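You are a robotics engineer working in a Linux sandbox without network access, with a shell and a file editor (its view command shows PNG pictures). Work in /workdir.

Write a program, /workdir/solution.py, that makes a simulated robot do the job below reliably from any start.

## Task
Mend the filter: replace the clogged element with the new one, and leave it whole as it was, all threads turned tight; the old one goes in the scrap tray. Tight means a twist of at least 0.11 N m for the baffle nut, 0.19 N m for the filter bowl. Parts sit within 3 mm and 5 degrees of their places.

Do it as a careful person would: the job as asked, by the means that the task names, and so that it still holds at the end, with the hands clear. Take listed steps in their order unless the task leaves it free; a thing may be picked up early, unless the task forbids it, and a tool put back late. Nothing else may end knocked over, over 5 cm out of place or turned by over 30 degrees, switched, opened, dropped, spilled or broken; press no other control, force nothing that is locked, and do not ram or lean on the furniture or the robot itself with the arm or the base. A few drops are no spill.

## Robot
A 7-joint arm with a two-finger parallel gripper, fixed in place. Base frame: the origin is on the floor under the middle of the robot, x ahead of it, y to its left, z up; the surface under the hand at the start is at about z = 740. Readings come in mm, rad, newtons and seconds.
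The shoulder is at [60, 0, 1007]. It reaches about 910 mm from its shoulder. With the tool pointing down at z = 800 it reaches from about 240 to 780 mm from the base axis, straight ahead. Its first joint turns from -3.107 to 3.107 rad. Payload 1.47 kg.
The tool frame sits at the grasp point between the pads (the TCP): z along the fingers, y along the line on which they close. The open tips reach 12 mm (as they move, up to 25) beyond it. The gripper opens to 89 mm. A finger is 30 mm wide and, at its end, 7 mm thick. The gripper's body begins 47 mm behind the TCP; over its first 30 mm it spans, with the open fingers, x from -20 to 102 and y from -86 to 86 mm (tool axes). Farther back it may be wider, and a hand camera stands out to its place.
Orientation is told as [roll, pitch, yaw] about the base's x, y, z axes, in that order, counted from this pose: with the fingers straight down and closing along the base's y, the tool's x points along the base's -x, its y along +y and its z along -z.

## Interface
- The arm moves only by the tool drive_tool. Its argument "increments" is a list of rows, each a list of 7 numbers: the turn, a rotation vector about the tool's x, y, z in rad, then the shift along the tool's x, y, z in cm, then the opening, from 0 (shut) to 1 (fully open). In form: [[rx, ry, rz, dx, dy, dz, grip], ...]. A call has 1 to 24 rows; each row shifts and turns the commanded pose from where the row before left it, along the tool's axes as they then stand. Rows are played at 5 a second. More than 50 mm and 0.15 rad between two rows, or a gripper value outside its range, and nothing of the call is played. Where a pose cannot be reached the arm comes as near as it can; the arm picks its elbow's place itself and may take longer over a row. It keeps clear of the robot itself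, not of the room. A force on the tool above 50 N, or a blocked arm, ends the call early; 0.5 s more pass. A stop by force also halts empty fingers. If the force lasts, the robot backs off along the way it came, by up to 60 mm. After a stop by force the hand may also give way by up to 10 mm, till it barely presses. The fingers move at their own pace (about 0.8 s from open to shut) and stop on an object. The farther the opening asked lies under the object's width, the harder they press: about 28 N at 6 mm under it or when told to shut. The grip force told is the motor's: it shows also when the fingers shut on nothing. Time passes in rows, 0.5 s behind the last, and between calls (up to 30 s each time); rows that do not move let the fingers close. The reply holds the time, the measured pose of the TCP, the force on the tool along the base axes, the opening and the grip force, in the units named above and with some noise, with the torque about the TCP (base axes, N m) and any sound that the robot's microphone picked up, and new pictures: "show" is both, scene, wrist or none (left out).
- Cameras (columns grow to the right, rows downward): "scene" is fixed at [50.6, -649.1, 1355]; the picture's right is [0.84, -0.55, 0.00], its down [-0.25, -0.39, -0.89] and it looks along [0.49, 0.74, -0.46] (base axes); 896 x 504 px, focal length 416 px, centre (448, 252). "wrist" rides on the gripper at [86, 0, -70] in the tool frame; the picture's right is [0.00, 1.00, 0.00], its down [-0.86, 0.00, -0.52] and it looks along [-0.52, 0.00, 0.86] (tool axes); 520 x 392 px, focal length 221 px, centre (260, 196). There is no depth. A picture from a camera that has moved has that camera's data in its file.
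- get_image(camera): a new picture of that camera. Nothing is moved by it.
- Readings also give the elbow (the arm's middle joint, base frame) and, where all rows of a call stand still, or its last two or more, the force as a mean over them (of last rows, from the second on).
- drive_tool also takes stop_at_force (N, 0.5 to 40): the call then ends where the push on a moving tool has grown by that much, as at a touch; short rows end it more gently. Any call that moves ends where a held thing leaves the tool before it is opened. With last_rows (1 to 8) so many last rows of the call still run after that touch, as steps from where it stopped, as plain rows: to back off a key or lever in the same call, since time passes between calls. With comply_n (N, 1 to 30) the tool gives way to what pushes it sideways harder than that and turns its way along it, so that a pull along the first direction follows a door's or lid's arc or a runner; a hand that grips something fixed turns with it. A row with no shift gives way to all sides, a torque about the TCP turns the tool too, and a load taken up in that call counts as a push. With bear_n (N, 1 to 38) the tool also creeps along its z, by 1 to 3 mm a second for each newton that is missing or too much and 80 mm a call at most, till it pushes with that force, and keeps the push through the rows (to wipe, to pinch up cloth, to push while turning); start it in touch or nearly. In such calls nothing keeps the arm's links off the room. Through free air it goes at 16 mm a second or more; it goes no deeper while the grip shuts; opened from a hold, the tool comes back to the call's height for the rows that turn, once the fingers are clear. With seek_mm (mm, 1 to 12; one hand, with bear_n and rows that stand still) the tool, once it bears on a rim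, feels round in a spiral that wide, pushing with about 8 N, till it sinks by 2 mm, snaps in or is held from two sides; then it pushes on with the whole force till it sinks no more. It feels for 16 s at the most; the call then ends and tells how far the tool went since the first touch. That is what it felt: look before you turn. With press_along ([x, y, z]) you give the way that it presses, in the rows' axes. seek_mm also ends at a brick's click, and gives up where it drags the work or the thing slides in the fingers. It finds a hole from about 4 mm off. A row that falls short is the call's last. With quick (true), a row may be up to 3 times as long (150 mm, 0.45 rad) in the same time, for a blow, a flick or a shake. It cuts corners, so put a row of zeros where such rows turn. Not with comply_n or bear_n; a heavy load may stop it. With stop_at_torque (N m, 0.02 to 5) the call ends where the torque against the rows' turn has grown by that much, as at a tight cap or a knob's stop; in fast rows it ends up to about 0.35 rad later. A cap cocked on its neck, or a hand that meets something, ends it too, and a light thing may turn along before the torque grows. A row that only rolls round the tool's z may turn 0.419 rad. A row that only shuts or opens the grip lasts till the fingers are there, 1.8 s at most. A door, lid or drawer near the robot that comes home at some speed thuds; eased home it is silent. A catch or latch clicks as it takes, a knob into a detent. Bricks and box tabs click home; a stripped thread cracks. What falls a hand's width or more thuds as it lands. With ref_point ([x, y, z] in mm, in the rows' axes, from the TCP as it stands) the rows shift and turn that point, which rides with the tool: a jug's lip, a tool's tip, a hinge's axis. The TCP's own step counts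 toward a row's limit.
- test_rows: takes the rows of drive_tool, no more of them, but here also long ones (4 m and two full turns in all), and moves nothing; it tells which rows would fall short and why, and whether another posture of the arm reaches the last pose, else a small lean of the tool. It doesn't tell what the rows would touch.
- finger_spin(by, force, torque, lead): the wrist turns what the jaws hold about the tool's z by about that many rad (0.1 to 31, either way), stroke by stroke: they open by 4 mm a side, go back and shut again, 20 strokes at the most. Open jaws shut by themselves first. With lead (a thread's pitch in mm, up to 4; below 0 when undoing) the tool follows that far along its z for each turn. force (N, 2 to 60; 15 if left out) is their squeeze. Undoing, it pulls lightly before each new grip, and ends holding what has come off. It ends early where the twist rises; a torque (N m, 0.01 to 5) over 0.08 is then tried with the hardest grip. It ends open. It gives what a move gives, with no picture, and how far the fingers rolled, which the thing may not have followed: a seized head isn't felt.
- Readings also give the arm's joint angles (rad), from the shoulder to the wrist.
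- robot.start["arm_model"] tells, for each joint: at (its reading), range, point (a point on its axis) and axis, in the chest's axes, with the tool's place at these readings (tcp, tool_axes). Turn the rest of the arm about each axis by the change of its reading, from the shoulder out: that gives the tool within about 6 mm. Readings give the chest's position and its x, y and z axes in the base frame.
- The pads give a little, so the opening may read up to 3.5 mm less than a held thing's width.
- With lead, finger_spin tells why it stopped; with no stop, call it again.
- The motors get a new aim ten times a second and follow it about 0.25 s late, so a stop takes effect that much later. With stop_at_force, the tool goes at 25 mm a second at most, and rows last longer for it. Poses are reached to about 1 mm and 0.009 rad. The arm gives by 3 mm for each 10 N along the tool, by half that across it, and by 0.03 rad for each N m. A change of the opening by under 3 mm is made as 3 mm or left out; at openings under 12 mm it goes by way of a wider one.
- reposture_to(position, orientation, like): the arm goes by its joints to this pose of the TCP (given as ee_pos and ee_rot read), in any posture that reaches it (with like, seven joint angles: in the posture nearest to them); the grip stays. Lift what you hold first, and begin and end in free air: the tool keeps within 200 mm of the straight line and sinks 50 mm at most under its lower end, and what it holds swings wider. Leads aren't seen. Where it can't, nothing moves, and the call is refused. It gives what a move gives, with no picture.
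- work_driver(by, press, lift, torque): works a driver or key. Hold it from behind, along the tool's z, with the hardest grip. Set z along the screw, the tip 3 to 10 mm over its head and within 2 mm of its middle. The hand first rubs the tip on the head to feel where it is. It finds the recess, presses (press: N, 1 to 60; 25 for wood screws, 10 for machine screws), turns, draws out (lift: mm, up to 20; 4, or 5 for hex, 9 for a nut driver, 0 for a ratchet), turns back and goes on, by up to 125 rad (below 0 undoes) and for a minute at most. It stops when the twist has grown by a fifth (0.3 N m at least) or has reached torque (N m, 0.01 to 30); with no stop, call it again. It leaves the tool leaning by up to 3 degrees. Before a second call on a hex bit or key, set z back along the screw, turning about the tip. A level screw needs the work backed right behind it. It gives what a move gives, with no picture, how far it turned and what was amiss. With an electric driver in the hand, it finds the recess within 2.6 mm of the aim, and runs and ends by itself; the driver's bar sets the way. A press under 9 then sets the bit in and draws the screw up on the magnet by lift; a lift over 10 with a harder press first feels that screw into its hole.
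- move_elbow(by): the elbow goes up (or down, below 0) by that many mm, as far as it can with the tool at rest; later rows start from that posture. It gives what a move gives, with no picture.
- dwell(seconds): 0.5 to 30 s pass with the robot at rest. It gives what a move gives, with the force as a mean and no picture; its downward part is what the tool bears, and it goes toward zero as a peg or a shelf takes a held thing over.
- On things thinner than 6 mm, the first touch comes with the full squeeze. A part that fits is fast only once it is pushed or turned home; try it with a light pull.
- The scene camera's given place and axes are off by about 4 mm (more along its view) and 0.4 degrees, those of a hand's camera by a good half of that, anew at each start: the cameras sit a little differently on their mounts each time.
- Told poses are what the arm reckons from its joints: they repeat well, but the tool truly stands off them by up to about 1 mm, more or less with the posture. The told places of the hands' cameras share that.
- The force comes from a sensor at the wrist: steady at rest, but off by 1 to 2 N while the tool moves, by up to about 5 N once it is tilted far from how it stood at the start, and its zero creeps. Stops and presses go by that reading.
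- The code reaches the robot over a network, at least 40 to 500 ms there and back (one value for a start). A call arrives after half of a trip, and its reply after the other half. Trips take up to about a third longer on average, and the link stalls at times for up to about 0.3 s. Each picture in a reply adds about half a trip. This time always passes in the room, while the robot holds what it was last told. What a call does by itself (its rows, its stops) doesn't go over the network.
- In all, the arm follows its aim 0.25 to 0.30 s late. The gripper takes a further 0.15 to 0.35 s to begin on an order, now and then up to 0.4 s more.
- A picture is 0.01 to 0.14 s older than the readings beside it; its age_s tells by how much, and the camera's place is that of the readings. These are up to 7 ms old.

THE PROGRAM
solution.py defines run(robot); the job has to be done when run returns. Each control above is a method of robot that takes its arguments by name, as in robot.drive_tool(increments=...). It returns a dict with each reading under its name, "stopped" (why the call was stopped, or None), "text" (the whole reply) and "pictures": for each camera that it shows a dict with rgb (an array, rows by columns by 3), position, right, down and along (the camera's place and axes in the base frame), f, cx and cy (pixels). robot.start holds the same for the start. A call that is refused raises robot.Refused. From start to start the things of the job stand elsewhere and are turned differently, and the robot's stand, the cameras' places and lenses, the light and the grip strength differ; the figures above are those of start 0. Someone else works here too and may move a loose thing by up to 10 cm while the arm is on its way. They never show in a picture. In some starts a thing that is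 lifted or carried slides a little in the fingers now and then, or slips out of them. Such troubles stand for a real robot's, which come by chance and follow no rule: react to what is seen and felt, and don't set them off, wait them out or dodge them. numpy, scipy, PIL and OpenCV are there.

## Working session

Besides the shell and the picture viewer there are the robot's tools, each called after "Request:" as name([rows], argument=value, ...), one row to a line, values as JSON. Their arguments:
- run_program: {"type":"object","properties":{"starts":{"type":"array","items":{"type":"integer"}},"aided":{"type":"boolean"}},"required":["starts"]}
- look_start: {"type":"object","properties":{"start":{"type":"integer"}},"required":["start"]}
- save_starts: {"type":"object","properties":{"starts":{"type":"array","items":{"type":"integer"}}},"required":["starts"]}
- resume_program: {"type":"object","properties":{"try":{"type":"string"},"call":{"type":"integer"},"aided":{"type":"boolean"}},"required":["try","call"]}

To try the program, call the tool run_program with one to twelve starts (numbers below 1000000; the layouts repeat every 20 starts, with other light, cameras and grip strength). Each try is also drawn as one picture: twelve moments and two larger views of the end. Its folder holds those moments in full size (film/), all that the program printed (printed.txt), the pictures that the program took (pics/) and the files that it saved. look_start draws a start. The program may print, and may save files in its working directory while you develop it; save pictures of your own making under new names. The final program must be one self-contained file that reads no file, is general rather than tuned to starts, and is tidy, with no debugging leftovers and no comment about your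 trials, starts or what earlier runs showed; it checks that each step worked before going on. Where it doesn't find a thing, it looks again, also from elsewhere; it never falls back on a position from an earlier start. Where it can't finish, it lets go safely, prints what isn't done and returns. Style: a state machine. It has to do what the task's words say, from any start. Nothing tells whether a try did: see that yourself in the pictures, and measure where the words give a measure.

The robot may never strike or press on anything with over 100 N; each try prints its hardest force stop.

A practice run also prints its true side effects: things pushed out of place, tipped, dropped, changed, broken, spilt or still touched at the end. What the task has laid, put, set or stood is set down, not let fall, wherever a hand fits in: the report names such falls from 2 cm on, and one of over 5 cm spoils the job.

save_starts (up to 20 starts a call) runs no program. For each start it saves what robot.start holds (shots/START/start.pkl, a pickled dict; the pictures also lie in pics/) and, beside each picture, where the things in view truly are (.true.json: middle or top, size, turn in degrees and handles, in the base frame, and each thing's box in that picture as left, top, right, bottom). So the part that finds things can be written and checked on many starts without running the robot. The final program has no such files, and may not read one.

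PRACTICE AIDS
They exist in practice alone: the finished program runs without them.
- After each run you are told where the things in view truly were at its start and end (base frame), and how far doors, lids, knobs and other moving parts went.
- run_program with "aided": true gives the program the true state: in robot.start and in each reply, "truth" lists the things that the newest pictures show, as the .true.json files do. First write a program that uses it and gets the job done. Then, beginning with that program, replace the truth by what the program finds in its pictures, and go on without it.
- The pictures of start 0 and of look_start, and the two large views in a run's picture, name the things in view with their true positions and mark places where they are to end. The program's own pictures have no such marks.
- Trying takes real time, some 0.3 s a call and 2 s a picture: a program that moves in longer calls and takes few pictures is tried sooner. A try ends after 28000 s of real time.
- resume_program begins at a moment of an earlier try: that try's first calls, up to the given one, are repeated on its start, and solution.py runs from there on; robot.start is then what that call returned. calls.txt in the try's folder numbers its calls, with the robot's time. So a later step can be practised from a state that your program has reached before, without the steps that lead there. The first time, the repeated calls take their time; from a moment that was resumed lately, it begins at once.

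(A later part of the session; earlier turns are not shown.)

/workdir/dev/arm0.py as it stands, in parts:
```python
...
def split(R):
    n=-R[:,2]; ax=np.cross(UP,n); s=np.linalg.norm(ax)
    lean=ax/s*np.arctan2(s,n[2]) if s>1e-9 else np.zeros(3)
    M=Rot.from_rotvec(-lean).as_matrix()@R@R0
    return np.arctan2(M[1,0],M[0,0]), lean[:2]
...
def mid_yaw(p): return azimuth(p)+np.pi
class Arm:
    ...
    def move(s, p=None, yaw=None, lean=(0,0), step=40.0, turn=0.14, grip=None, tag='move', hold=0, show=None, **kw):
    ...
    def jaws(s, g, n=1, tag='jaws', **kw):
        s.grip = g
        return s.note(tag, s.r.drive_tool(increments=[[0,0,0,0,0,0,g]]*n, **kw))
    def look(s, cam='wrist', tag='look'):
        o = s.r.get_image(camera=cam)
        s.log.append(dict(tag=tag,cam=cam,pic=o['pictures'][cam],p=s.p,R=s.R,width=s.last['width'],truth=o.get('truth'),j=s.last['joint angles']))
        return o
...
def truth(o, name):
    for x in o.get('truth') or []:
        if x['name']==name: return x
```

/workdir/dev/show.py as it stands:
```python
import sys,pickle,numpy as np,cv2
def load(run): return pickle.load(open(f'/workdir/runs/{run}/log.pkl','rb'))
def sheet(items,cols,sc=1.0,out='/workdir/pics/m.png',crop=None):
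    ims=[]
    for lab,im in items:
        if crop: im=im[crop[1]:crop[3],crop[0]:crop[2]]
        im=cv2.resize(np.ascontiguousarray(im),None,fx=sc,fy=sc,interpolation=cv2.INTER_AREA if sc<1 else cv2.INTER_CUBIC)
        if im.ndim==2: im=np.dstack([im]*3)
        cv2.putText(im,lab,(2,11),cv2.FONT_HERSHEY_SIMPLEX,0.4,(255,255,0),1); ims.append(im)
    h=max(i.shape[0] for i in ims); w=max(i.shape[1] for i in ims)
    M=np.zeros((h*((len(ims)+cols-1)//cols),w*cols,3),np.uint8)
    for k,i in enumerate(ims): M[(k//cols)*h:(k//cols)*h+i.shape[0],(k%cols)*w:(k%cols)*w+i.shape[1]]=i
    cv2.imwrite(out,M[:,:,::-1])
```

View /workdir/start0/pics/000_scene.png

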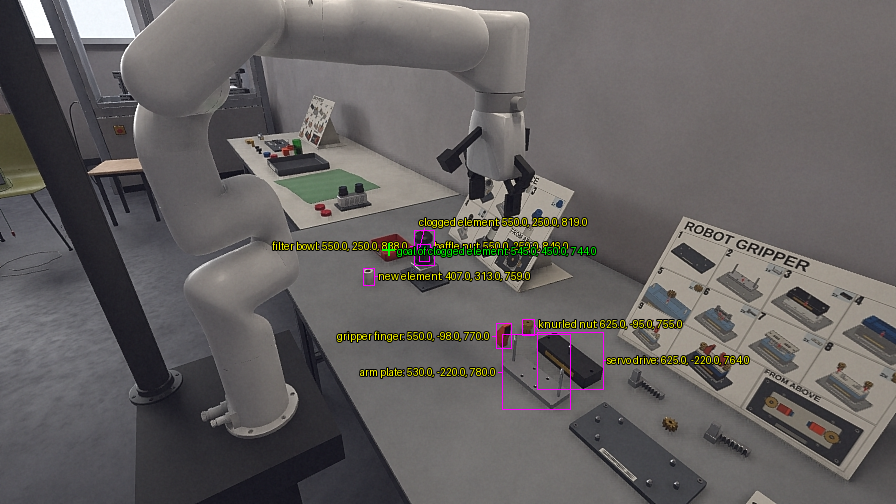

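```bash
cd /workdir; sed -n 1,30p runs/011_start13/trace.txt | cut -c1-260; cat runs/011_start13/calls.txt | sed -n 1,30p | cut -c1-200; echo; grep -A3 "^spin" runs/011_start10/trace.txt | cut -c1-230
```

```text
survey t=5.4 p [616.1, -65.0, 1120.3] r [-0.002, 0.0, 3.026] F [0.3, -0.1, -0.3] T [0.02, 0.05, -0.02] w 88.8 g 0.0 j3,7 -0.386 -0.079 
survey t=6.4 p [615.9, -65.1, 1119.7] r [-0.002, 0.0, 3.025] F [0.3, 0.2, 0.0] T [-0.03, 0.05, -0.01] w 88.8 g 0.0 j3,7 -0.386 -0.077 
survey t=9.1 p [567.9, 235.3, 1120.6] r [0.004, 0.0, -2.712] F [0.2, 0.2, -0.3] T [-0.03, 0.03, 0.0] w 88.8 g 0.1 j3,7 -0.112 -0.017 
survey t=11.7 p [370.3, 465.9, 1120.1] r [0.002, -0.002, -2.157] F [-0.4, 0.0, -0.4] T [0.01, -0.06, -0.01] w 88.8 g 0.0 j3,7 0.077 0.014 
near t=14.5 p [600.1, 249.9, 1000.8] r [-0.003, 0.003, -2.709] F [-0.2, 0.1, -0.7] T [-0.02, -0.03, 0.0] w 88.8 g 0.0 j3,7 -0.143 -0.038 
ring t=19.0 p [599.7, 249.9, 930.6] r [0.003, -0.004, 1.224] F [0.2, -0.1, -0.1] T [0.0, 0.02, 0.01] w 88.8 g 0.0 j3,7 -0.503 2.194 
ring t=22.4 p [599.7, 249.9, 931.0] r [0.001, 0.0, 2.791] F [0.1, -0.2, -0.3] T [0.03, 0.02, 0.0] w 88.8 g 0.0 j3,7 -0.234 0.716 
ring t=25.9 p [600.1, 249.8, 930.9] r [0.0, -0.002, -1.925] F [0.2, 0.0, 0.0] T [-0.01, 0.03, 0.0] w 88.8 g 0.0 j3,7 -0.014 -0.787 
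ring t=29.3 p [599.6, 250.0, 930.8] r [0.0, -0.003, -0.353] F [0.2, -0.2, -0.2] T [0.04, 0.02, 0.0] w 88.8 g 0.1 j3,7 0.248 -2.281 
move t=33.3 p [600.0, 249.7, 930.8] r [-0.004, 0.0, -2.707] F [-0.1, 0.2, -0.2] T [-0.04, -0.02, 0.0] w 88.8 g 0.1 j3,7 -0.124 -0.04 
bowl_around t=35.1 p [600.0, 249.6, 872.5] r [-0.004, 0.0, -2.707] F [0.1, 0.0, 0.0] T [-0.01, 0.03, 0.0] w 70.9 g 0.1 j3,7 -0.113 -0.045 
move t=36.0 p [600.0, 249.5, 872.7] r [-0.004, 0.0, -2.707] F [0.1, 0.0, -0.1] T [-0.01, 0.02, 0.0] w 70.9 g 0.0 j3,7 -0.113 -0.045 
spin t=100.5 p [599.8, 250.3, 879.3] r [-0.012, -0.001, 0.44] F [-0.4, 0.0, 0.0] T [-0.01, -0.07, 0.0] w 74.4 g 0.1 j3,7 0.593 -2.916 
     > fingers rolled: -12.584
     > strokes: 6
move t=101.9 p [599.9, 250.2, 879.3] r [0.002, 0.0, 0.44] F [-0.3, 0.1, 0.0] T [-0.03, -0.04, 0.0] w 71.2 g 0.2 j3,7 0.599 -2.927 
spin t=151.0 p [599.6, 249.5, 882.1] r [-0.002, 0.007, -2.117] F [-0.5, -0.3, 0.0] T [0.04, -0.08, 0.01] w 74.0 g 0.0 j3,7 0.197 -0.527 STOP it turns too hard, or the strokes slip, at about 1.06 N m
     > fingers rolled: -3.194
     > strokes: 5
held_bowl_on t=152.8 p [599.7, 249.6, 882.1] r [0.002, -0.002, -2.117] F [-0.4, 0.1, 0.2] T [-0.04, -0.05, 0.0] w 49.7 g 27.0 j3,7 0.194 -0.522 
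   IN HAND filter bowl (array([ 0.6, -0. , 40.1]), 0) 49.7
held_bowl_up t=154.3 p [598.5, 247.4, 886.8] r [-0.014, -0.019, -2.119] F [4.3, 2.1, -3.1] T [0.05, -0.01, -0.02] w 49.7 g 26.9 j3,7 0.195 -0.525 STOP stopped in row 5: the force on the tool passed its limit at 50 N (the readings are from af
     > stops so far: 1, the hardest at 50 N
   IN HAND filter bowl (array([ 3.9,  0.6, 44.7]), 0) 49.7
dropped_filter bowl t=159.9 p [596.7, 248.3, 1049.8] r [0.007, 0.002, -2.707] F [-0.5, 0.0, -0.2] T [-0.01, -0.07, 0.01] w 88.4 g 0.1 j3,7 0.12 0.03 
     > stops so far: 1, the hardest at 50 N
   FELL {'name': 'filter bowl', 'centre': [600.0, 250.0, 842.0], 'size': [53.0, 53.0, 100.0], 'yaw': -96.0, 'tilt': 0, 'foot_top_z': [792.0, 892.0]}
fallen_hi_filter bowl t=161.6 p [598.7, 250.1, 939.9] r [0.007, 0.002, -2.705] F [-0.5, -0.2, -0.1] T [0.02, -0.08, 0.01] w 88.4 g 0.1 j3,7 0.119 0.038 
     > stops so far: 1, the hardest at 50 N
move t=162.7 p [596.8, 250.6, 979.8] r [0.007, 0.002, -2.705] F [0.0, -0.5, -0.2] T [0.04, 0.0, -0.01] w 88.4 g 0.0 j3,7 0.122 0.037 
1 5.4 s drive_tool
2 6.4 s drive_tool
3 9.1 s drive_tool
4 11.7 s drive_tool
5 14.5 s drive_tool
6 19.0 s drive_tool
7 22.4 s drive_tool
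8 25.9 s drive_tool
9 29.3 s drive_tool
10 33.3 s drive_tool
11 35.1 s drive_tool
12 36.0 s drive_tool
13 100.5 s finger_spin
14 101.9 s drive_tool
15 151.0 s finger_spin
16 152.8 s drive_tool
17 154.3 s drive_tool
18 157.9 s dwell
19 159.9 s drive_tool
20 160.0 s get_image
21 161.6 s drive_tool
22 162.7 s drive_tool
23 164.4 s drive_tool
24 165.9 s drive_tool
25 167.5 s drive_tool
26 169.0 s drive_tool
27 239.8 s finger_spin
28 241.2 s drive_tool
29 281.4 s finger_spin
30 282.6 s drive_tool

spin t=103.5 p [550.3, 199.7, 879.4] r [-0.005, 0.002, 0.042] F [0.0, 0.1, 0.2] T [-0.03, -0.01, 0.0] w 74.4 g 0.0 j3,7 0.394 -2.686 
     > fingers rolled: -12.235
     > strokes: 6
move t=105.1 p [550.3, 199.7, 879.4] r [-0.005, 0.002, 0.042] F [0.0, 0.1, 0.1] T [-0.02, -0.01, 0.0] w 71.2 g 0.1 j3,7 0.394 -2.686 
spin t=123.6 p [550.4, 200.1, 886.1] r [-0.004, -0.005, 0.042] F [0.3, 0.0, -0.7] T [0.0, 0.05, 0.0] w 50.0 g 27.4 j3,7 0.433 -2.681 STOP it has come off its thread and is still held
     > fingers rolled: -3.142
     > strokes: 2
held_bowl_on t=125.2 p [550.4, 199.6, 885.2] r [0.002, 0.003, 0.042] F [-0.1, 0.0, -0.8] T [-0.01, -0.01, 0.0] w 50.0 g 28.2 j3,7 0.435 -2.688 
--
spin t=218.6 p [549.7, 199.9, 868.8] r [-0.018, 0.005, 0.565] F [0.3, -0.4, 0.2] T [0.06, 0.05, 0.0] w 38.4 g 0.1 j3,7 0.744 -3.068 
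     > fingers rolled: -15.882
     > strokes: 6
move t=220.2 p [550.9, 199.9, 869.3] r [0.0, -0.002, 0.567] F [0.3, -0.5, -0.4] T [0.07, 0.05, 0.01] w 44.4 g 0.0 j3,7 0.803 -3.063 
spin t=282.6 p [550.6, 200.0, 871.9] r [-0.004, -0.012, 0.56] F [0.1, -0.2, 0.0] T [0.03, 0.03, 0.0] w 38.4 g 0.1 j3,7 0.812 -3.056 
     > fingers rolled: -12.566
     > strokes: 5
move t=284.2 p [550.5, 200.1, 872.1] r [0.002, -0.002, 0.561] F [-0.1, -0.3, 0.1] T [0.06, -0.01, 0.01] w 44.4 g 0.0 j3,7 0.81 -3.058 
spin t=330.5 p [550.3, 199.9, 879.3] r [-0.005, 0.002, 0.557] F [0.1, -0.4, -0.2] T [0.07, 0.03, 0.0] w 25.2 g 28.1 j3,7 0.805 -3.063 STOP it has come off its thread and is still held
     > fingers rolled: -9.425
     > strokes: 4
held_nut_on t=332.0 p [550.2, 199.9, 879.1] r [-0.005, 0.002, 0.557] F [0.2, -0.5, -0.2] T [0.07, 0.05, 0.0] w 25.2 g 27.6 j3,7 0.805 -3.063 
```

```bash
cd /workdir; cat > dev/v1.py <<'E'
from show import *
L=load('011_start10')
print([ (i,l['tag']) for i,l in enumerate(L)])
sheet([(f"{i} {l['tag']}",l['pic']['rgb']) for i,l in enumerate(L) if l['cam']=='wrist'][:12],3,1.0)
E
cd dev; python v1.py
```

```text
[(0, 'survey'), (1, 'survey'), (2, 'survey'), (3, 'near'), (4, 'ring'), (5, 'ring'), (6, 'ring'), (7, 'ring'), (8, 'bowl_around'), (9, 'held_bowl_on'), (10, 'held_bowl_up'), (11, 'held_bowl'), (12, 'held_bowl'), (13, 'parked_bowl'), (14, 'nut_on_hi'), (15, 'nut_on'), (16, 'nut_around'), (17, 'held_nut_on'), (18, 'held_nut_up'), (19, 'held_nut'), (20, 'dropped_baffle nut'), (21, 'look'), (22, 'fallen_hi_baffle nut'), (23, 'fallen_lo_baffle nut'), (24, 'old_on_hi'), (25, 'old_on'), (26, 'old_around'), (27, 'held_old_up'), (28, 'held_old'), (29, 'dropped_clogged element'), (30, 'look'), (31, 'fallen_hi_clogged element'), (32, 'fallen_lo_clogged element'),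 (33, 'bare'), (34, 'bare'), (35, 'new_lo'), (36, 'new_around'), (37, 'held_new'), (38, 'held_new_over'), (39, 'new_on'), (40, 'held_new_over'), (41, 'held_new'), (42, 'dropped_new element'), (43, 'look'), (44, 'fallen_hi_new element'), (45, 'parked_bowl'), (46, 'parked_bowl'), (47, 'bowl_around'), (48, 'held_bowl'), (49, 'dropped_filter bowl'), (50, 'look'), (51, 'fallen_hi_filter bowl')]
```

View /workdir/pics/m.png

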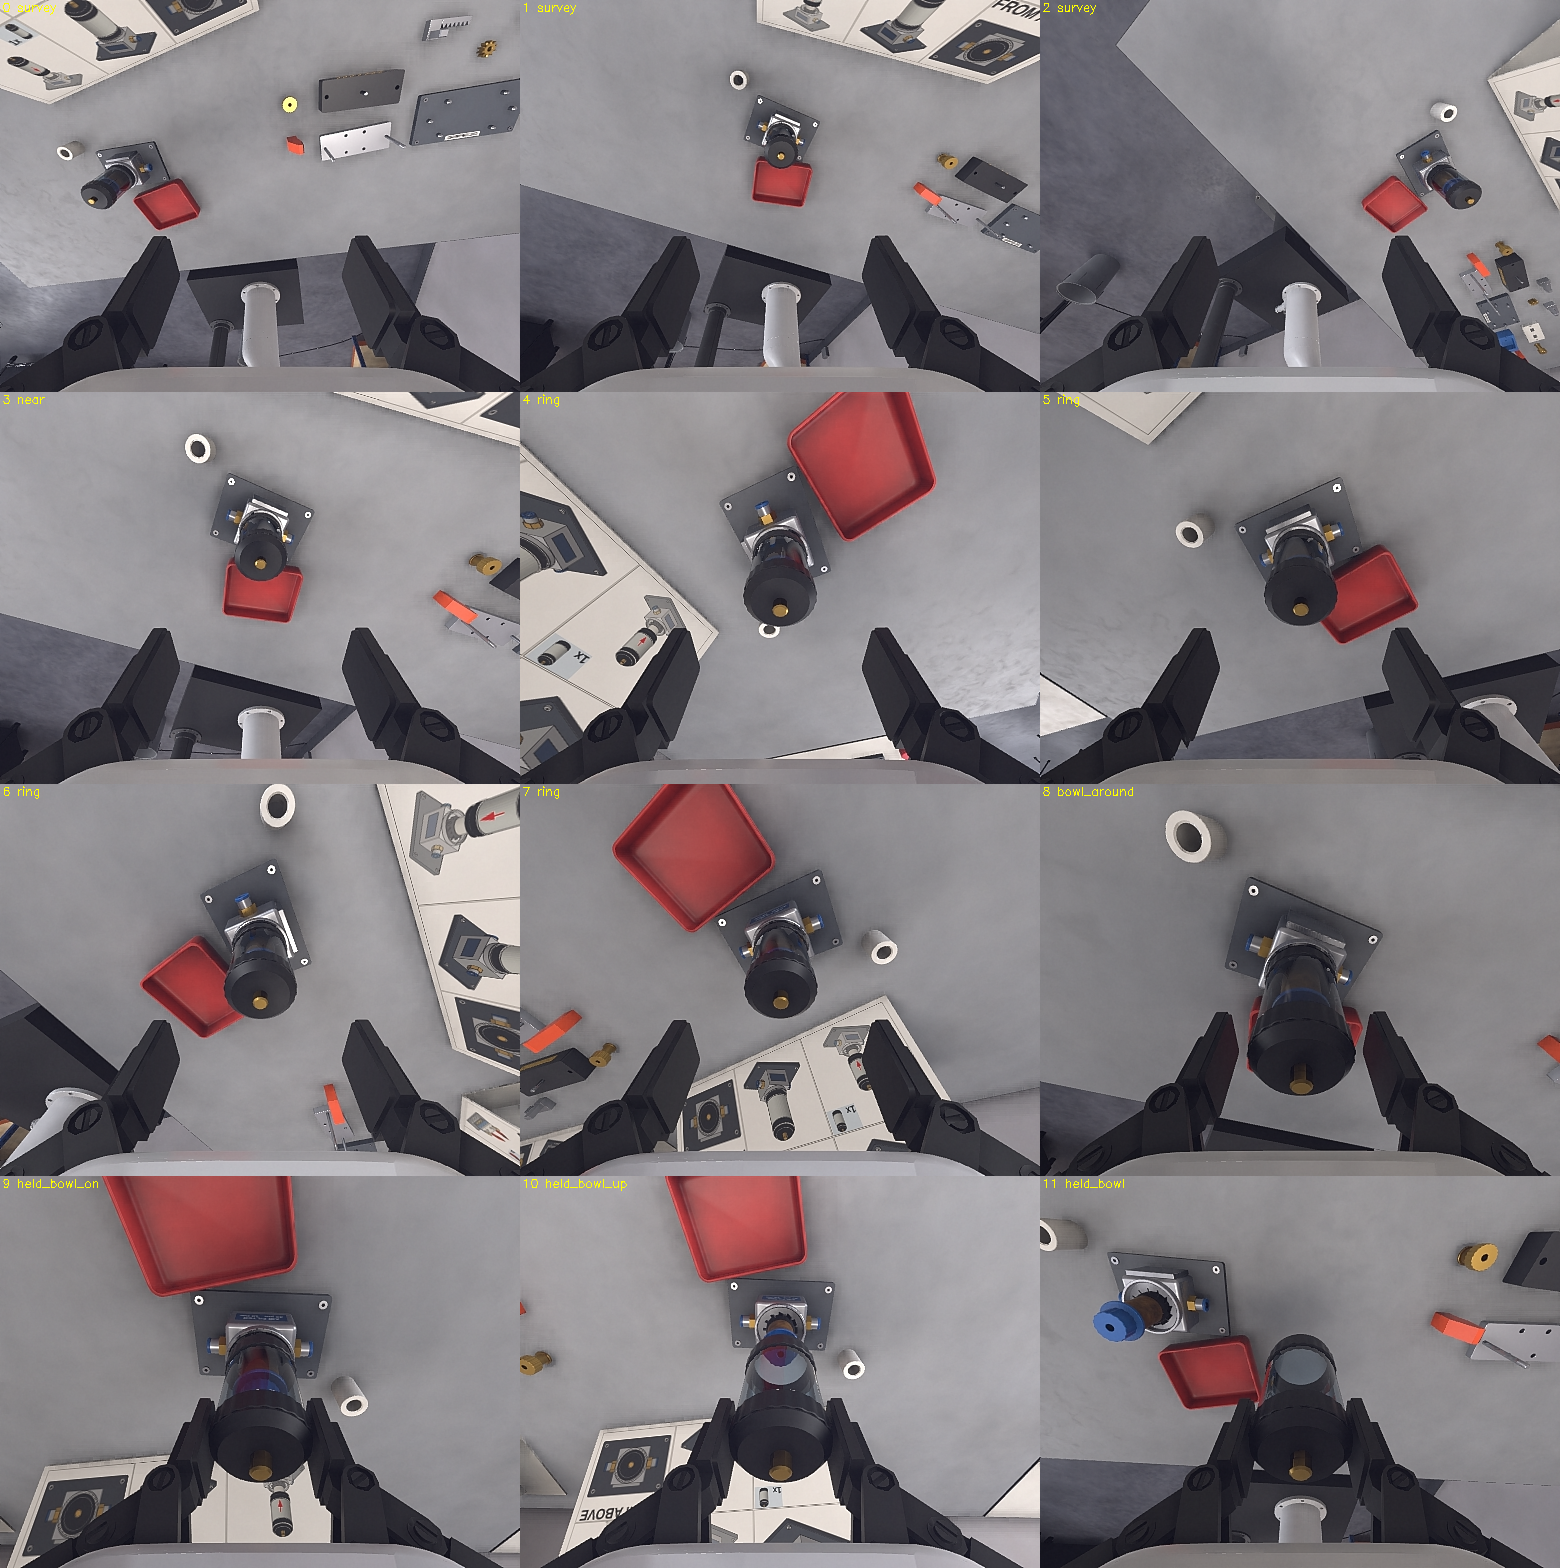

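```bash
cd /workdir/dev; cat > v1.py <<'E'
from show import *
L=load('011_start10')
sheet([(f"{i} {L[i]['tag']}",L[i]['pic']['rgb']) for i in [13,15,16,19,22,23,25,28,32,33,35,38]],3,1.0)
for t in L[1]['truth']: print(t)
E
python v1.py
```

```text
{'name': 'new element', 'centre': [608.0, 300.0, 759.0], 'size': [28.0, 28.0, 38.0], 'yaw': -78.0, 'tilt': 0, 'foot_top_z': [740.0, 778.0]}
{'name': 'baffle nut', 'centre': [550.0, 200.0, 846.0], 'size': [36.0, 36.0, 17.0], 'yaw': -90.0, 'tilt': 0, 'foot_top_z': [838.0, 855.0]}
{'name': 'filter bowl', 'centre': [550.0, 200.0, 838.0], 'size': [53.0, 53.0, 100.0], 'yaw': -90.0, 'tilt': 0, 'foot_top_z': [788.0, 888.0]}
{'name': 'clogged element', 'centre': [550.0, 200.0, 819.0], 'size': [28.0, 28.0, 38.0], 'yaw': -90.0, 'tilt': 0, 'foot_top_z': [800.0, 838.0]}
{'name': 'scrap', 'top': [447.0, 158.0, 744.0], 'size': [114.0, 94.0], 'yaw': -77.0}
{'name': 'leaflet', 'centre': [826.0, 110.0, 873.0], 'size': [420.0, 193.0, 265.0], 'yaw': -80.0, 'tilt': 0, 'foot_top_z': [740.0, 1005.0]}
{'name': 'scrap tray', 'centre': [447.0, 158.0, 755.0], 'size': [120.0, 100.0, 30.0], 'yaw': -77.0, 'tilt': 0, 'foot_top_z': [740.0, 770.0]}
```

View /workdir/pics/m.png

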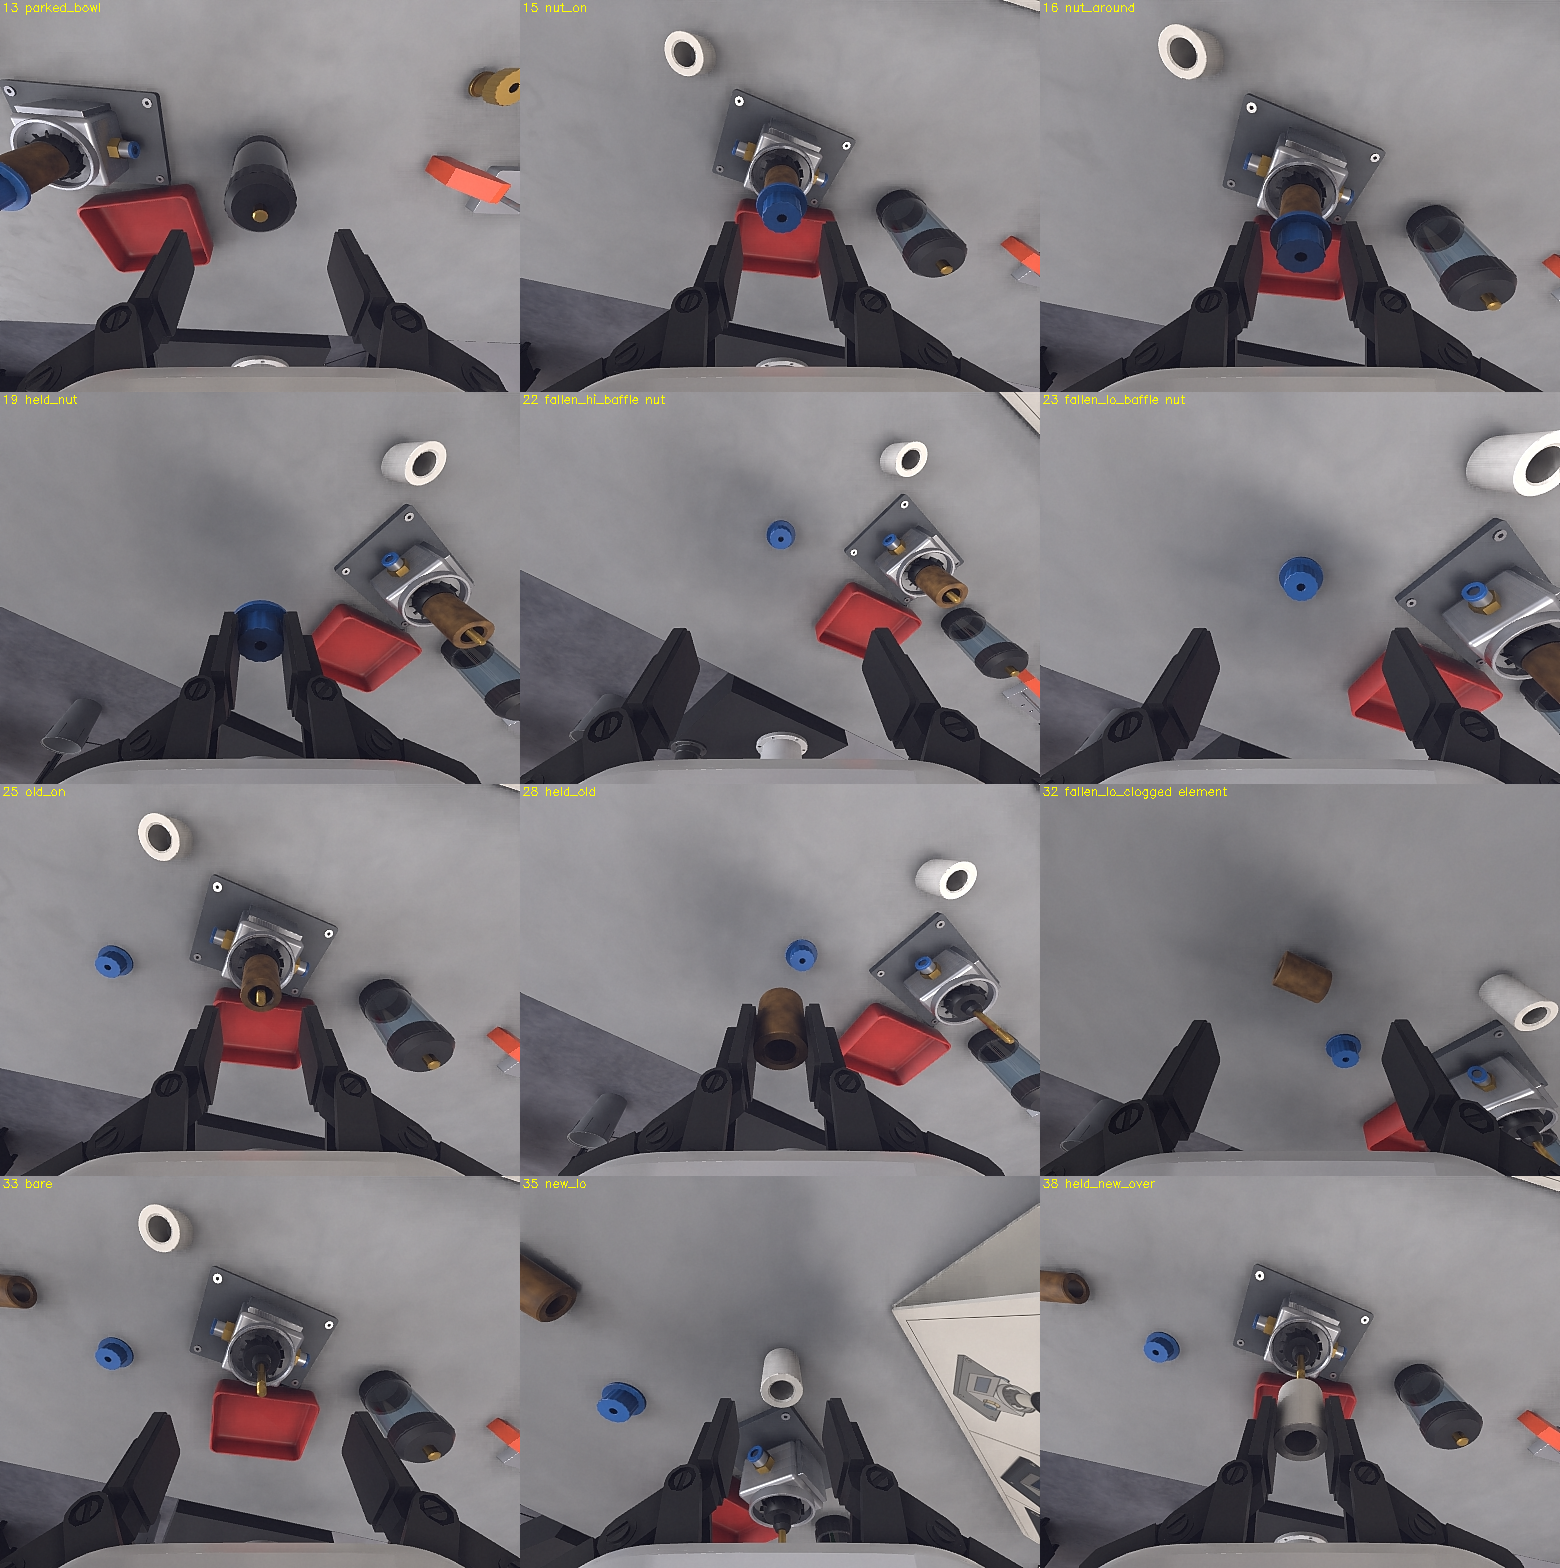

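```bash
cd /workdir; cat > dev/e1.py <<'E'
def run(robot):
    a=Arm(robot); a.quiet=True
    def st(tag):
        o=a.look(); t=truth(o,'filter bowl'); L=a.last
        print(tag,'p',L['ee_pos'],'F',L['force'],'T',L['ft_torque'][2],'w',L['width'],'bowl',t['centre'],t['yaw'],t['tilt'],'yaw %.2f'%a.yaw,(L['stopped'] or '')[:60])
    st('start')
    c=np.array([600,250,0.])
    a.move(c+[0,0,876],mid_yaw(c)-1,grip=0.8); a.jaws(0); st('shut')
    a.move(c+[0,0,882],step=1,stop_at_force=6); st('pull')
    a.move(c+[0,0,876],step=2)
    for i in range(8):
        a.move(a.ap,a.yaw+0.15,turn=0.03,stop_at_torque=0.3,hold=2); st('turn')
    a.move(c+[0,0,882],step=1,stop_at_force=6); st('pull')
E
cat dev/arm0.py dev/e1.py > solution.py
```

```text
(no output)
```

Request:
resume_program(try="runs/011_start13", call=14, aided=true)

```text
start 13: the program ran to its end; ended at 124 s after 26 calls; force stops 0; side effects: af bowl is still touched; picture: runs/012_start13/film.png
truly, at the start (base frame, mm): new element middle [503.0, 67.0, 759.0], turned -158.0 degrees; baffle nut middle [600.0, 250.0, 846.0], turned -90.0 degrees; filter bowl middle [600.0, 250.0, 838.0], turned -90.0 degrees; clogged element middle [600.0, 250.0, 819.0], turned -90.0 degrees; scrap top [595.0, 450.0, 744.0], turned -90.0 degrees
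truly, at the end (base frame, mm): new element middle [503.0, 67.0, 759.0], turned -158.0 degrees; baffle nut middle [600.0, 250.0, 846.0], turned -90.0 degrees; filter bowl middle [600.0, 250.0, 842.0], turned -86.0 degrees; clogged element middle [600.0, 250.0, 819.0], turned -90.0 degrees; scrap top [595.0, 450.0, 744.0], turned -90.0 degrees; scrap tray middle [595.0, 450.0, 755.0], turned -90.0 degrees; leaflet middle [912.0, 230.0, 873.0], turned -100.0 degrees; gripper finger middle [600.0, -98.0, 770.0], turned -90.0 degrees; knurled nut middle [675.0, -95.0, 755.0], turned -90.0 degrees
0.0, 842.0] -86.0 0 yaw 2.63 stopped in row 3: the torque grew by the amount asked; the c
move t=118.2 p [599.9, 249.9, 876.6] r [-0.002, -0.002, 2.64] F [0.1, -0.1, 0.1] T [-0.01, -0.06, -0.03] w 49.7 g 28.0 j3,7 -0.08 0.904 STOP stopped in row 3: the torque grew by the amount asked; the commanded pose is now the measu
turn p [599.9, 249.9, 876.6] F [0.1, -0.1, 0.1] T -0.03 w 49.7 bowl [600.0, 250.0, 842.0] -86.0 0 yaw 2.64 stopped in row 3: the torque grew by the amount asked; the c
move t=119.3 p [599.9, 250.0, 876.7] r [-0.002, -0.002, 2.644] F [-0.2, -0.2, 0.2] T [-0.02, -0.08, -0.05] w 49.7 g 27.7 j3,7 -0.079 0.899 STOP stopped in row 3: the torque grew by the amount asked; the commanded pose is now the measu
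turn p [599.9, 250.0, 876.7] F [-0.2, -0.2, 0.2] T -0.05 w 49.7 bowl [600.0, 250.0, 842.0] -86.0 0 yaw 2.64 stopped in row 3: the torque grew by the amount asked; the c
move t=120.3 p [600.0, 249.9, 876.6] r [-0.002, -0.002, 2.646] F [-0.1, -0.3, -0.2] T [0.02, -0.07, -0.03] w 49.7 g 27.7 j3,7 -0.079 0.899 STOP stopped in row 2: the torque grew by the amount asked; the commanded pose is now the measu
turn p [600.0, 249.9, 876.6] F [-0.1, -0.3, -0.2] T -0.03 w 49.7 bowl [600.0, 250.0, 842.0] -86.0 0 yaw 2.65 stopped in row 2: the torque grew by the amount asked; the c
move t=121.4 p [600.1, 249.8, 876.6] r [-0.002, -0.003, 2.649] F [0.1, -0.3, 0.2] T [0.02, -0.07, -0.03] w 49.7 g 28.0 j3,7 -0.077 0.894 STOP stopped in row 3: the torque grew by the amount asked; the commanded pose is now the measu
turn p [600.1, 249.8, 876.6] F [0.1, -0.3, 0.2] T -0.03 w 49.7 bowl [600.0, 250.0, 842.0] -86.0 0 yaw 2.65 stopped in row 3: the torque grew by the amount asked; the c
move t=122.5 p [599.9, 250.1, 876.5] r [-0.002, -0.003, 2.656] F [0.2, -0.7, 0.2] T [0.07, -0.04, -0.03] w 49.7 g 27.4 j3,7 -0.077 0.888 STOP stopped in row 3: the torque grew by the amount asked; the commanded pose is now the measu
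turn p [599.9, 250.1, 876.5] F [0.2, -0.7, 0.2] T -0.03 w 49.7 bowl [600.0, 250.0, 842.0] -86.0 0 yaw 2.66 stopped in row 3: the torque grew by the amount asked; the c
move t=124.2 p [599.6, 250.0, 876.6] r [-0.002, -0.003, 2.655] F [0.0, -0.2, -0.1] T [0.03, -0.05, 0.0] w 49.7 g 27.8 j3,7 -0.077 0.888 STOP stopped in row 5: the force on the tool changed by as much as was asked; the commanded pos
pull p [599.6, 250.0, 876.6] F [0.0, -0.2, -0.1] T 0.0 w 49.7 bowl [600.0, 250.0, 842.0] -86.0 0 yaw 2.65 stopped in row 5: the force on the tool changed by as much a
```

```bash
cd /workdir; cut -c1-170 runs/012_start13/printed.txt | grep -v '^move' | head -20; python - <<'E'
import pickle
for r in ['011_start13','011_start10','011_start11','011_start14','011_start15','011_start16']:
    print(r)
    for l in open(f'/workdir/runs/{r}/trace.txt'):
        if l.startswith('spin') or 'rolled' in l or 'strokes:' in l: print('  ',l.strip()[:50], l.strip().split('j3,7')[-1][:70] if 'j3' in l else '')
E
```

```text
start p [599.8, 250.1, 879.1] F [-0.3, 0.1, 0.0] T 0.0 w 71.2 bowl [600.0, 250.0, 842.0] -89.0 0 yaw 6.72 
shut p [599.4, 250.4, 876.6] F [-0.3, -0.3, 0.1] T -0.01 w 49.7 bowl [600.0, 250.0, 842.0] -89.0 0 yaw 2.58 
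pull p [599.5, 250.4, 876.5] F [-0.1, 0.2, -0.4] T 0.01 w 49.7 bowl [600.0, 250.0, 842.0] -89.0 0 yaw 2.58 stopped in row 5: the force on the tool changed by as much a
turn p [599.6, 250.1, 876.6] F [-1.2, 0.4, -0.2] T -0.03 w 49.7 bowl [600.0, 250.0, 842.0] -86.0 0 yaw 2.62 stopped in row 4: the torque grew by the amount asked; the c
turn p [599.6, 250.1, 876.6] F [-0.4, 0.3, -0.1] T -0.04 w 49.7 bowl [600.0, 250.0, 842.0] -86.0 0 yaw 2.63 stopped in row 3: the torque grew by the amount asked; the c
turn p [599.8, 250.0, 876.6] F [0.0, 0.0, -0.1] T -0.02 w 49.7 bowl [600.0, 250.0, 842.0] -86.0 0 yaw 2.63 stopped in row 3: the torque grew by the amount asked; the c
turn p [599.9, 249.9, 876.6] F [0.1, -0.1, 0.1] T -0.03 w 49.7 bowl [600.0, 250.0, 842.0] -86.0 0 yaw 2.64 stopped in row 3: the torque grew by the amount asked; the c
turn p [599.9, 250.0, 876.7] F [-0.2, -0.2, 0.2] T -0.05 w 49.7 bowl [600.0, 250.0, 842.0] -86.0 0 yaw 2.64 stopped in row 3: the torque grew by the amount asked; the c
turn p [600.0, 249.9, 876.6] F [-0.1, -0.3, -0.2] T -0.03 w 49.7 bowl [600.0, 250.0, 842.0] -86.0 0 yaw 2.65 stopped in row 2: the torque grew by the amount asked; the c
turn p [600.1, 249.8, 876.6] F [0.1, -0.3, 0.2] T -0.03 w 49.7 bowl [600.0, 250.0, 842.0] -86.0 0 yaw 2.65 stopped in row 3: the torque grew by the amount asked; the c
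turn p [599.9, 250.1, 876.5] F [0.2, -0.7, 0.2] T -0.03 w 49.7 bowl [600.0, 250.0, 842.0] -86.0 0 yaw 2.66 stopped in row 3: the torque grew by the amount asked; the c
pull p [599.6, 250.0, 876.6] F [0.0, -0.2, -0.1] T 0.0 w 49.7 bowl [600.0, 250.0, 842.0] -86.0 0 yaw 2.65 stopped in row 5: the force on the tool changed by as much a
011_start13
   spin t=100.5 p [599.8, 250.3, 879.3] r [-0.012, -0  0.593 -2.916
   > fingers rolled: -12.584 
   > strokes: 6 
   spin t=151.0 p [599.6, 249.5, 882.1] r [-0.002, 0.  0.197 -0.527 STOP it turns too hard, or the strokes slip, at about 1.
   > fingers rolled: -3.194 
   > strokes: 5 
   spin t=239.8 p [599.7, 250.0, 910.1] r [0.011, 0.0  0.337 -1.077
   > fingers rolled: -10.612 
   > strokes: 8 
   spin t=281.4 p [599.9, 249.8, 914.9] r [-0.004, 0.  0.667 -2.878 STOP it has come off its thread and is still held
   > fingers rolled: -6.126 
   > strokes: 6 
011_start10
   spin t=103.5 p [550.3, 199.7, 879.4] r [-0.005, 0.  0.394 -2.686
   > fingers rolled: -12.235 
   > strokes: 6 
   spin t=123.6 p [550.4, 200.1, 886.1] r [-0.004, -0  0.433 -2.681 STOP it has come off its thread and is still held
   > fingers rolled: -3.142 
   > strokes: 2 
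   spin t=218.6 p [549.7, 199.9, 868.8] r [-0.018, 0.  0.744 -3.068
   > fingers rolled: -15.882 
   > strokes: 6 
   spin t=282.6 p [550.6, 200.0, 871.9] r [-0.004, -0  0.812 -3.056
   > fingers rolled: -12.566 
   > strokes: 5 
   spin t=330.5 p [550.3, 199.9, 879.3] r [-0.005, 0.  0.805 -3.063 STOP it has come off its thread and is still held
   > fingers rolled: -9.425 
   > strokes: 4 
011_start11
   spin t=99.0 p [550.5, 299.4, 881.1] r [-0.012, 0.0  0.75 -3.04 STOP it has come off its thread and is still held
   > fingers rolled: -12.758 
   > strokes: 6 
   spin t=192.7 p [551.0, 299.5, 869.1] r [-0.017, -0  0.892 -2.946
   > fingers rolled: -15.882 
   > strokes: 6 
   spin t=257.7 p [551.3, 299.6, 871.1] r [-0.014, 0.  0.808 -2.995
   > fingers rolled: -12.566 
   > strokes: 5 
   spin t=305.5 p [550.3, 299.1, 878.3] r [-0.016, 0.  0.792 -3.012 STOP it has come off its thread and is still held
   > fingers rolled: -9.425 
   > strokes: 4 
011_start14
   spin t=101.5 p [549.0, 300.3, 876.1] r [-0.009, 0.  0.744 -3.035
   > fingers rolled: -12.758 
   > strokes: 6 
   spin t=121.5 p [549.7, 298.7, 881.4] r [0.002, 0.0  0.757 -3.046 STOP it has come off its thread and is still held
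   > fingers rolled: -3.142 
   > strokes: 2 
   spin t=214.9 p [549.5, 300.2, 868.9] r [-0.014, 0.  0.845 -2.972
   > fingers rolled: -15.882 
   > strokes: 6 
   spin t=292.4 p [550.1, 300.8, 871.3] r [-0.012, 0.  0.791 -3.007
   > fingers rolled: -15.708 
   > strokes: 6 
   spin t=325.9 p [549.3, 300.0, 877.7] r [-0.009, 0.  0.791 -3.018 STOP it has come off its thread and is still held
   > fingers rolled: -6.283 
   > strokes: 3 
011_start15
   spin t=99.4 p [550.3, 200.2, 876.7] r [-0.013, 0.0  0.438 -2.674
   > fingers rolled: -12.235 
   > strokes: 6 
   spin t=119.5 p [549.7, 199.9, 882.1] r [-0.002, 0.  0.471 -2.684 STOP it has come off its thread and is still held
   > fingers rolled: -3.142 
   > strokes: 2 
   spin t=209.9 p [550.2, 200.0, 869.8] r [-0.008, -0  0.787 -3.046
   > fingers rolled: -15.882 
   > strokes: 6 
   spin t=274.0 p [550.2, 200.1, 871.8] r [0.0, 0.016  0.756 -3.065
   > fingers rolled: -12.566 
   > strokes: 5 
   spin t=322.5 p [549.8, 199.8, 879.2] r [-0.003, 0.  0.764 -3.061 STOP it has come off its thread and is still held
   > fingers rolled: -9.425 
   > strokes: 4 
011_start16
   spin t=102.3 p [650.3, 250.4, 879.4] r [-0.009, -0  0.143 -2.571
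   > fingers rolled: -12.06 
   > strokes: 6 
   spin t=122.5 p [649.1, 250.6, 884.0] r [0.0, -0.00  0.297 -2.693 STOP it has come off its thread and is still held
   > fingers rolled: -3.316 
   > strokes: 2 
   spin t=215.5 p [649.5, 250.3, 870.6] r [-0.012, -0  0.578 -2.73
   > fingers rolled: -15.533 
   > strokes: 6 
   spin t=280.4 p [650.3, 250.7, 873.9] r [-0.007, -0  0.604 -2.73
   > fingers rolled: -12.566 
   > strokes: 5 
   spin t=342.5 p [649.6, 250.5, 881.0] r [-0.014, -0  0.609 -2.719 STOP it has come off its thread and is still held
   > fingers rolled: -12.566 
   > strokes: 5 
```

```bash
cd /workdir; cat > dev/e1.py <<'E'
def run(robot):
    a=Arm(robot); a.note=lambda tag,o:(setattr(a,'last',o),o)[1]
    def st(tag):
        o=a.look(); t=truth(o,'filter bowl'); L=a.last
        print(tag,'z',L['ee_pos'][2],'Fz',L['force'][2],'T',L['ft_torque'][2],'bowl',t['centre'][2],t['yaw'],t['tilt'],'yaw %.2f'%a.yaw,(L['stopped'] or '')[:40])
    c=np.array([600,250,0.])
    a.move(c+[0,0,876],mid_yaw(c),grip=0.8); a.jaws(0); st('shut')
    for back in (0.3,1.0,2.0):
        y=a.yaw
        a.move(a.ap,y-back,turn=0.1,stop_at_torque=0.3,hold=2); st('in')
        a.move(a.ap,y+0.4,turn=0.06,stop_at_torque=0.3,hold=2); st('out')
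        o=a.move(c+[0,0,886],step=1,stop_at_force=6); st('pull')
        if not o['stopped']: break
E
cat dev/arm0.py dev/e1.py > solution.py
```

```text
(no output)
```

Request:
resume_program(try="runs/011_start13", call=14, aided=true)

```text
start 13: the program ran to its end; ended at 117 s after 9 calls; force stops 0; side effects: af bowl is still touched; picture: runs/013_start13/film.png
truly, at the start (base frame, mm): new element middle [503.0, 67.0, 759.0], turned -158.0 degrees; baffle nut middle [600.0, 250.0, 846.0], turned -90.0 degrees; filter bowl middle [600.0, 250.0, 838.0], turned -90.0 degrees; clogged element middle [600.0, 250.0, 819.0], turned -90.0 degrees; scrap top [595.0, 450.0, 744.0], turned -90.0 degrees
truly, at the end (base frame, mm): new element middle [503.0, 67.0, 759.0], turned -158.0 degrees; baffle nut middle [600.0, 250.0, 846.0], turned -90.0 degrees; filter bowl middle [600.0, 250.0, 852.0], turned -66.0 degrees; clogged element middle [600.0, 250.0, 819.0], turned -90.0 degrees; scrap top [595.0, 450.0, 744.0], turned -90.0 degrees; scrap tray middle [595.0, 450.0, 755.0], turned -90.0 degrees; leaflet middle [912.0, 230.0, 873.0], turned -100.0 degrees; gripper finger middle [600.0, -98.0, 770.0], turned -90.0 degrees; knurled nut middle [675.0, -95.0, 755.0], turned -90.0 degrees
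shut z 876.9 Fz 0.0 T 0.01 bowl 842.0 -89.0 0 yaw 3.58 
in z 876.8 Fz 0.0 T 0.01 bowl 842.0 -106.0 0 yaw 3.28 
out z 876.9 Fz -0.1 T 0.01 bowl 842.0 -66.0 0 yaw 3.98 
pull z 887.0 Fz -1.0 T -0.01 bowl 852.0 -66.0 0 yaw 3.98
```

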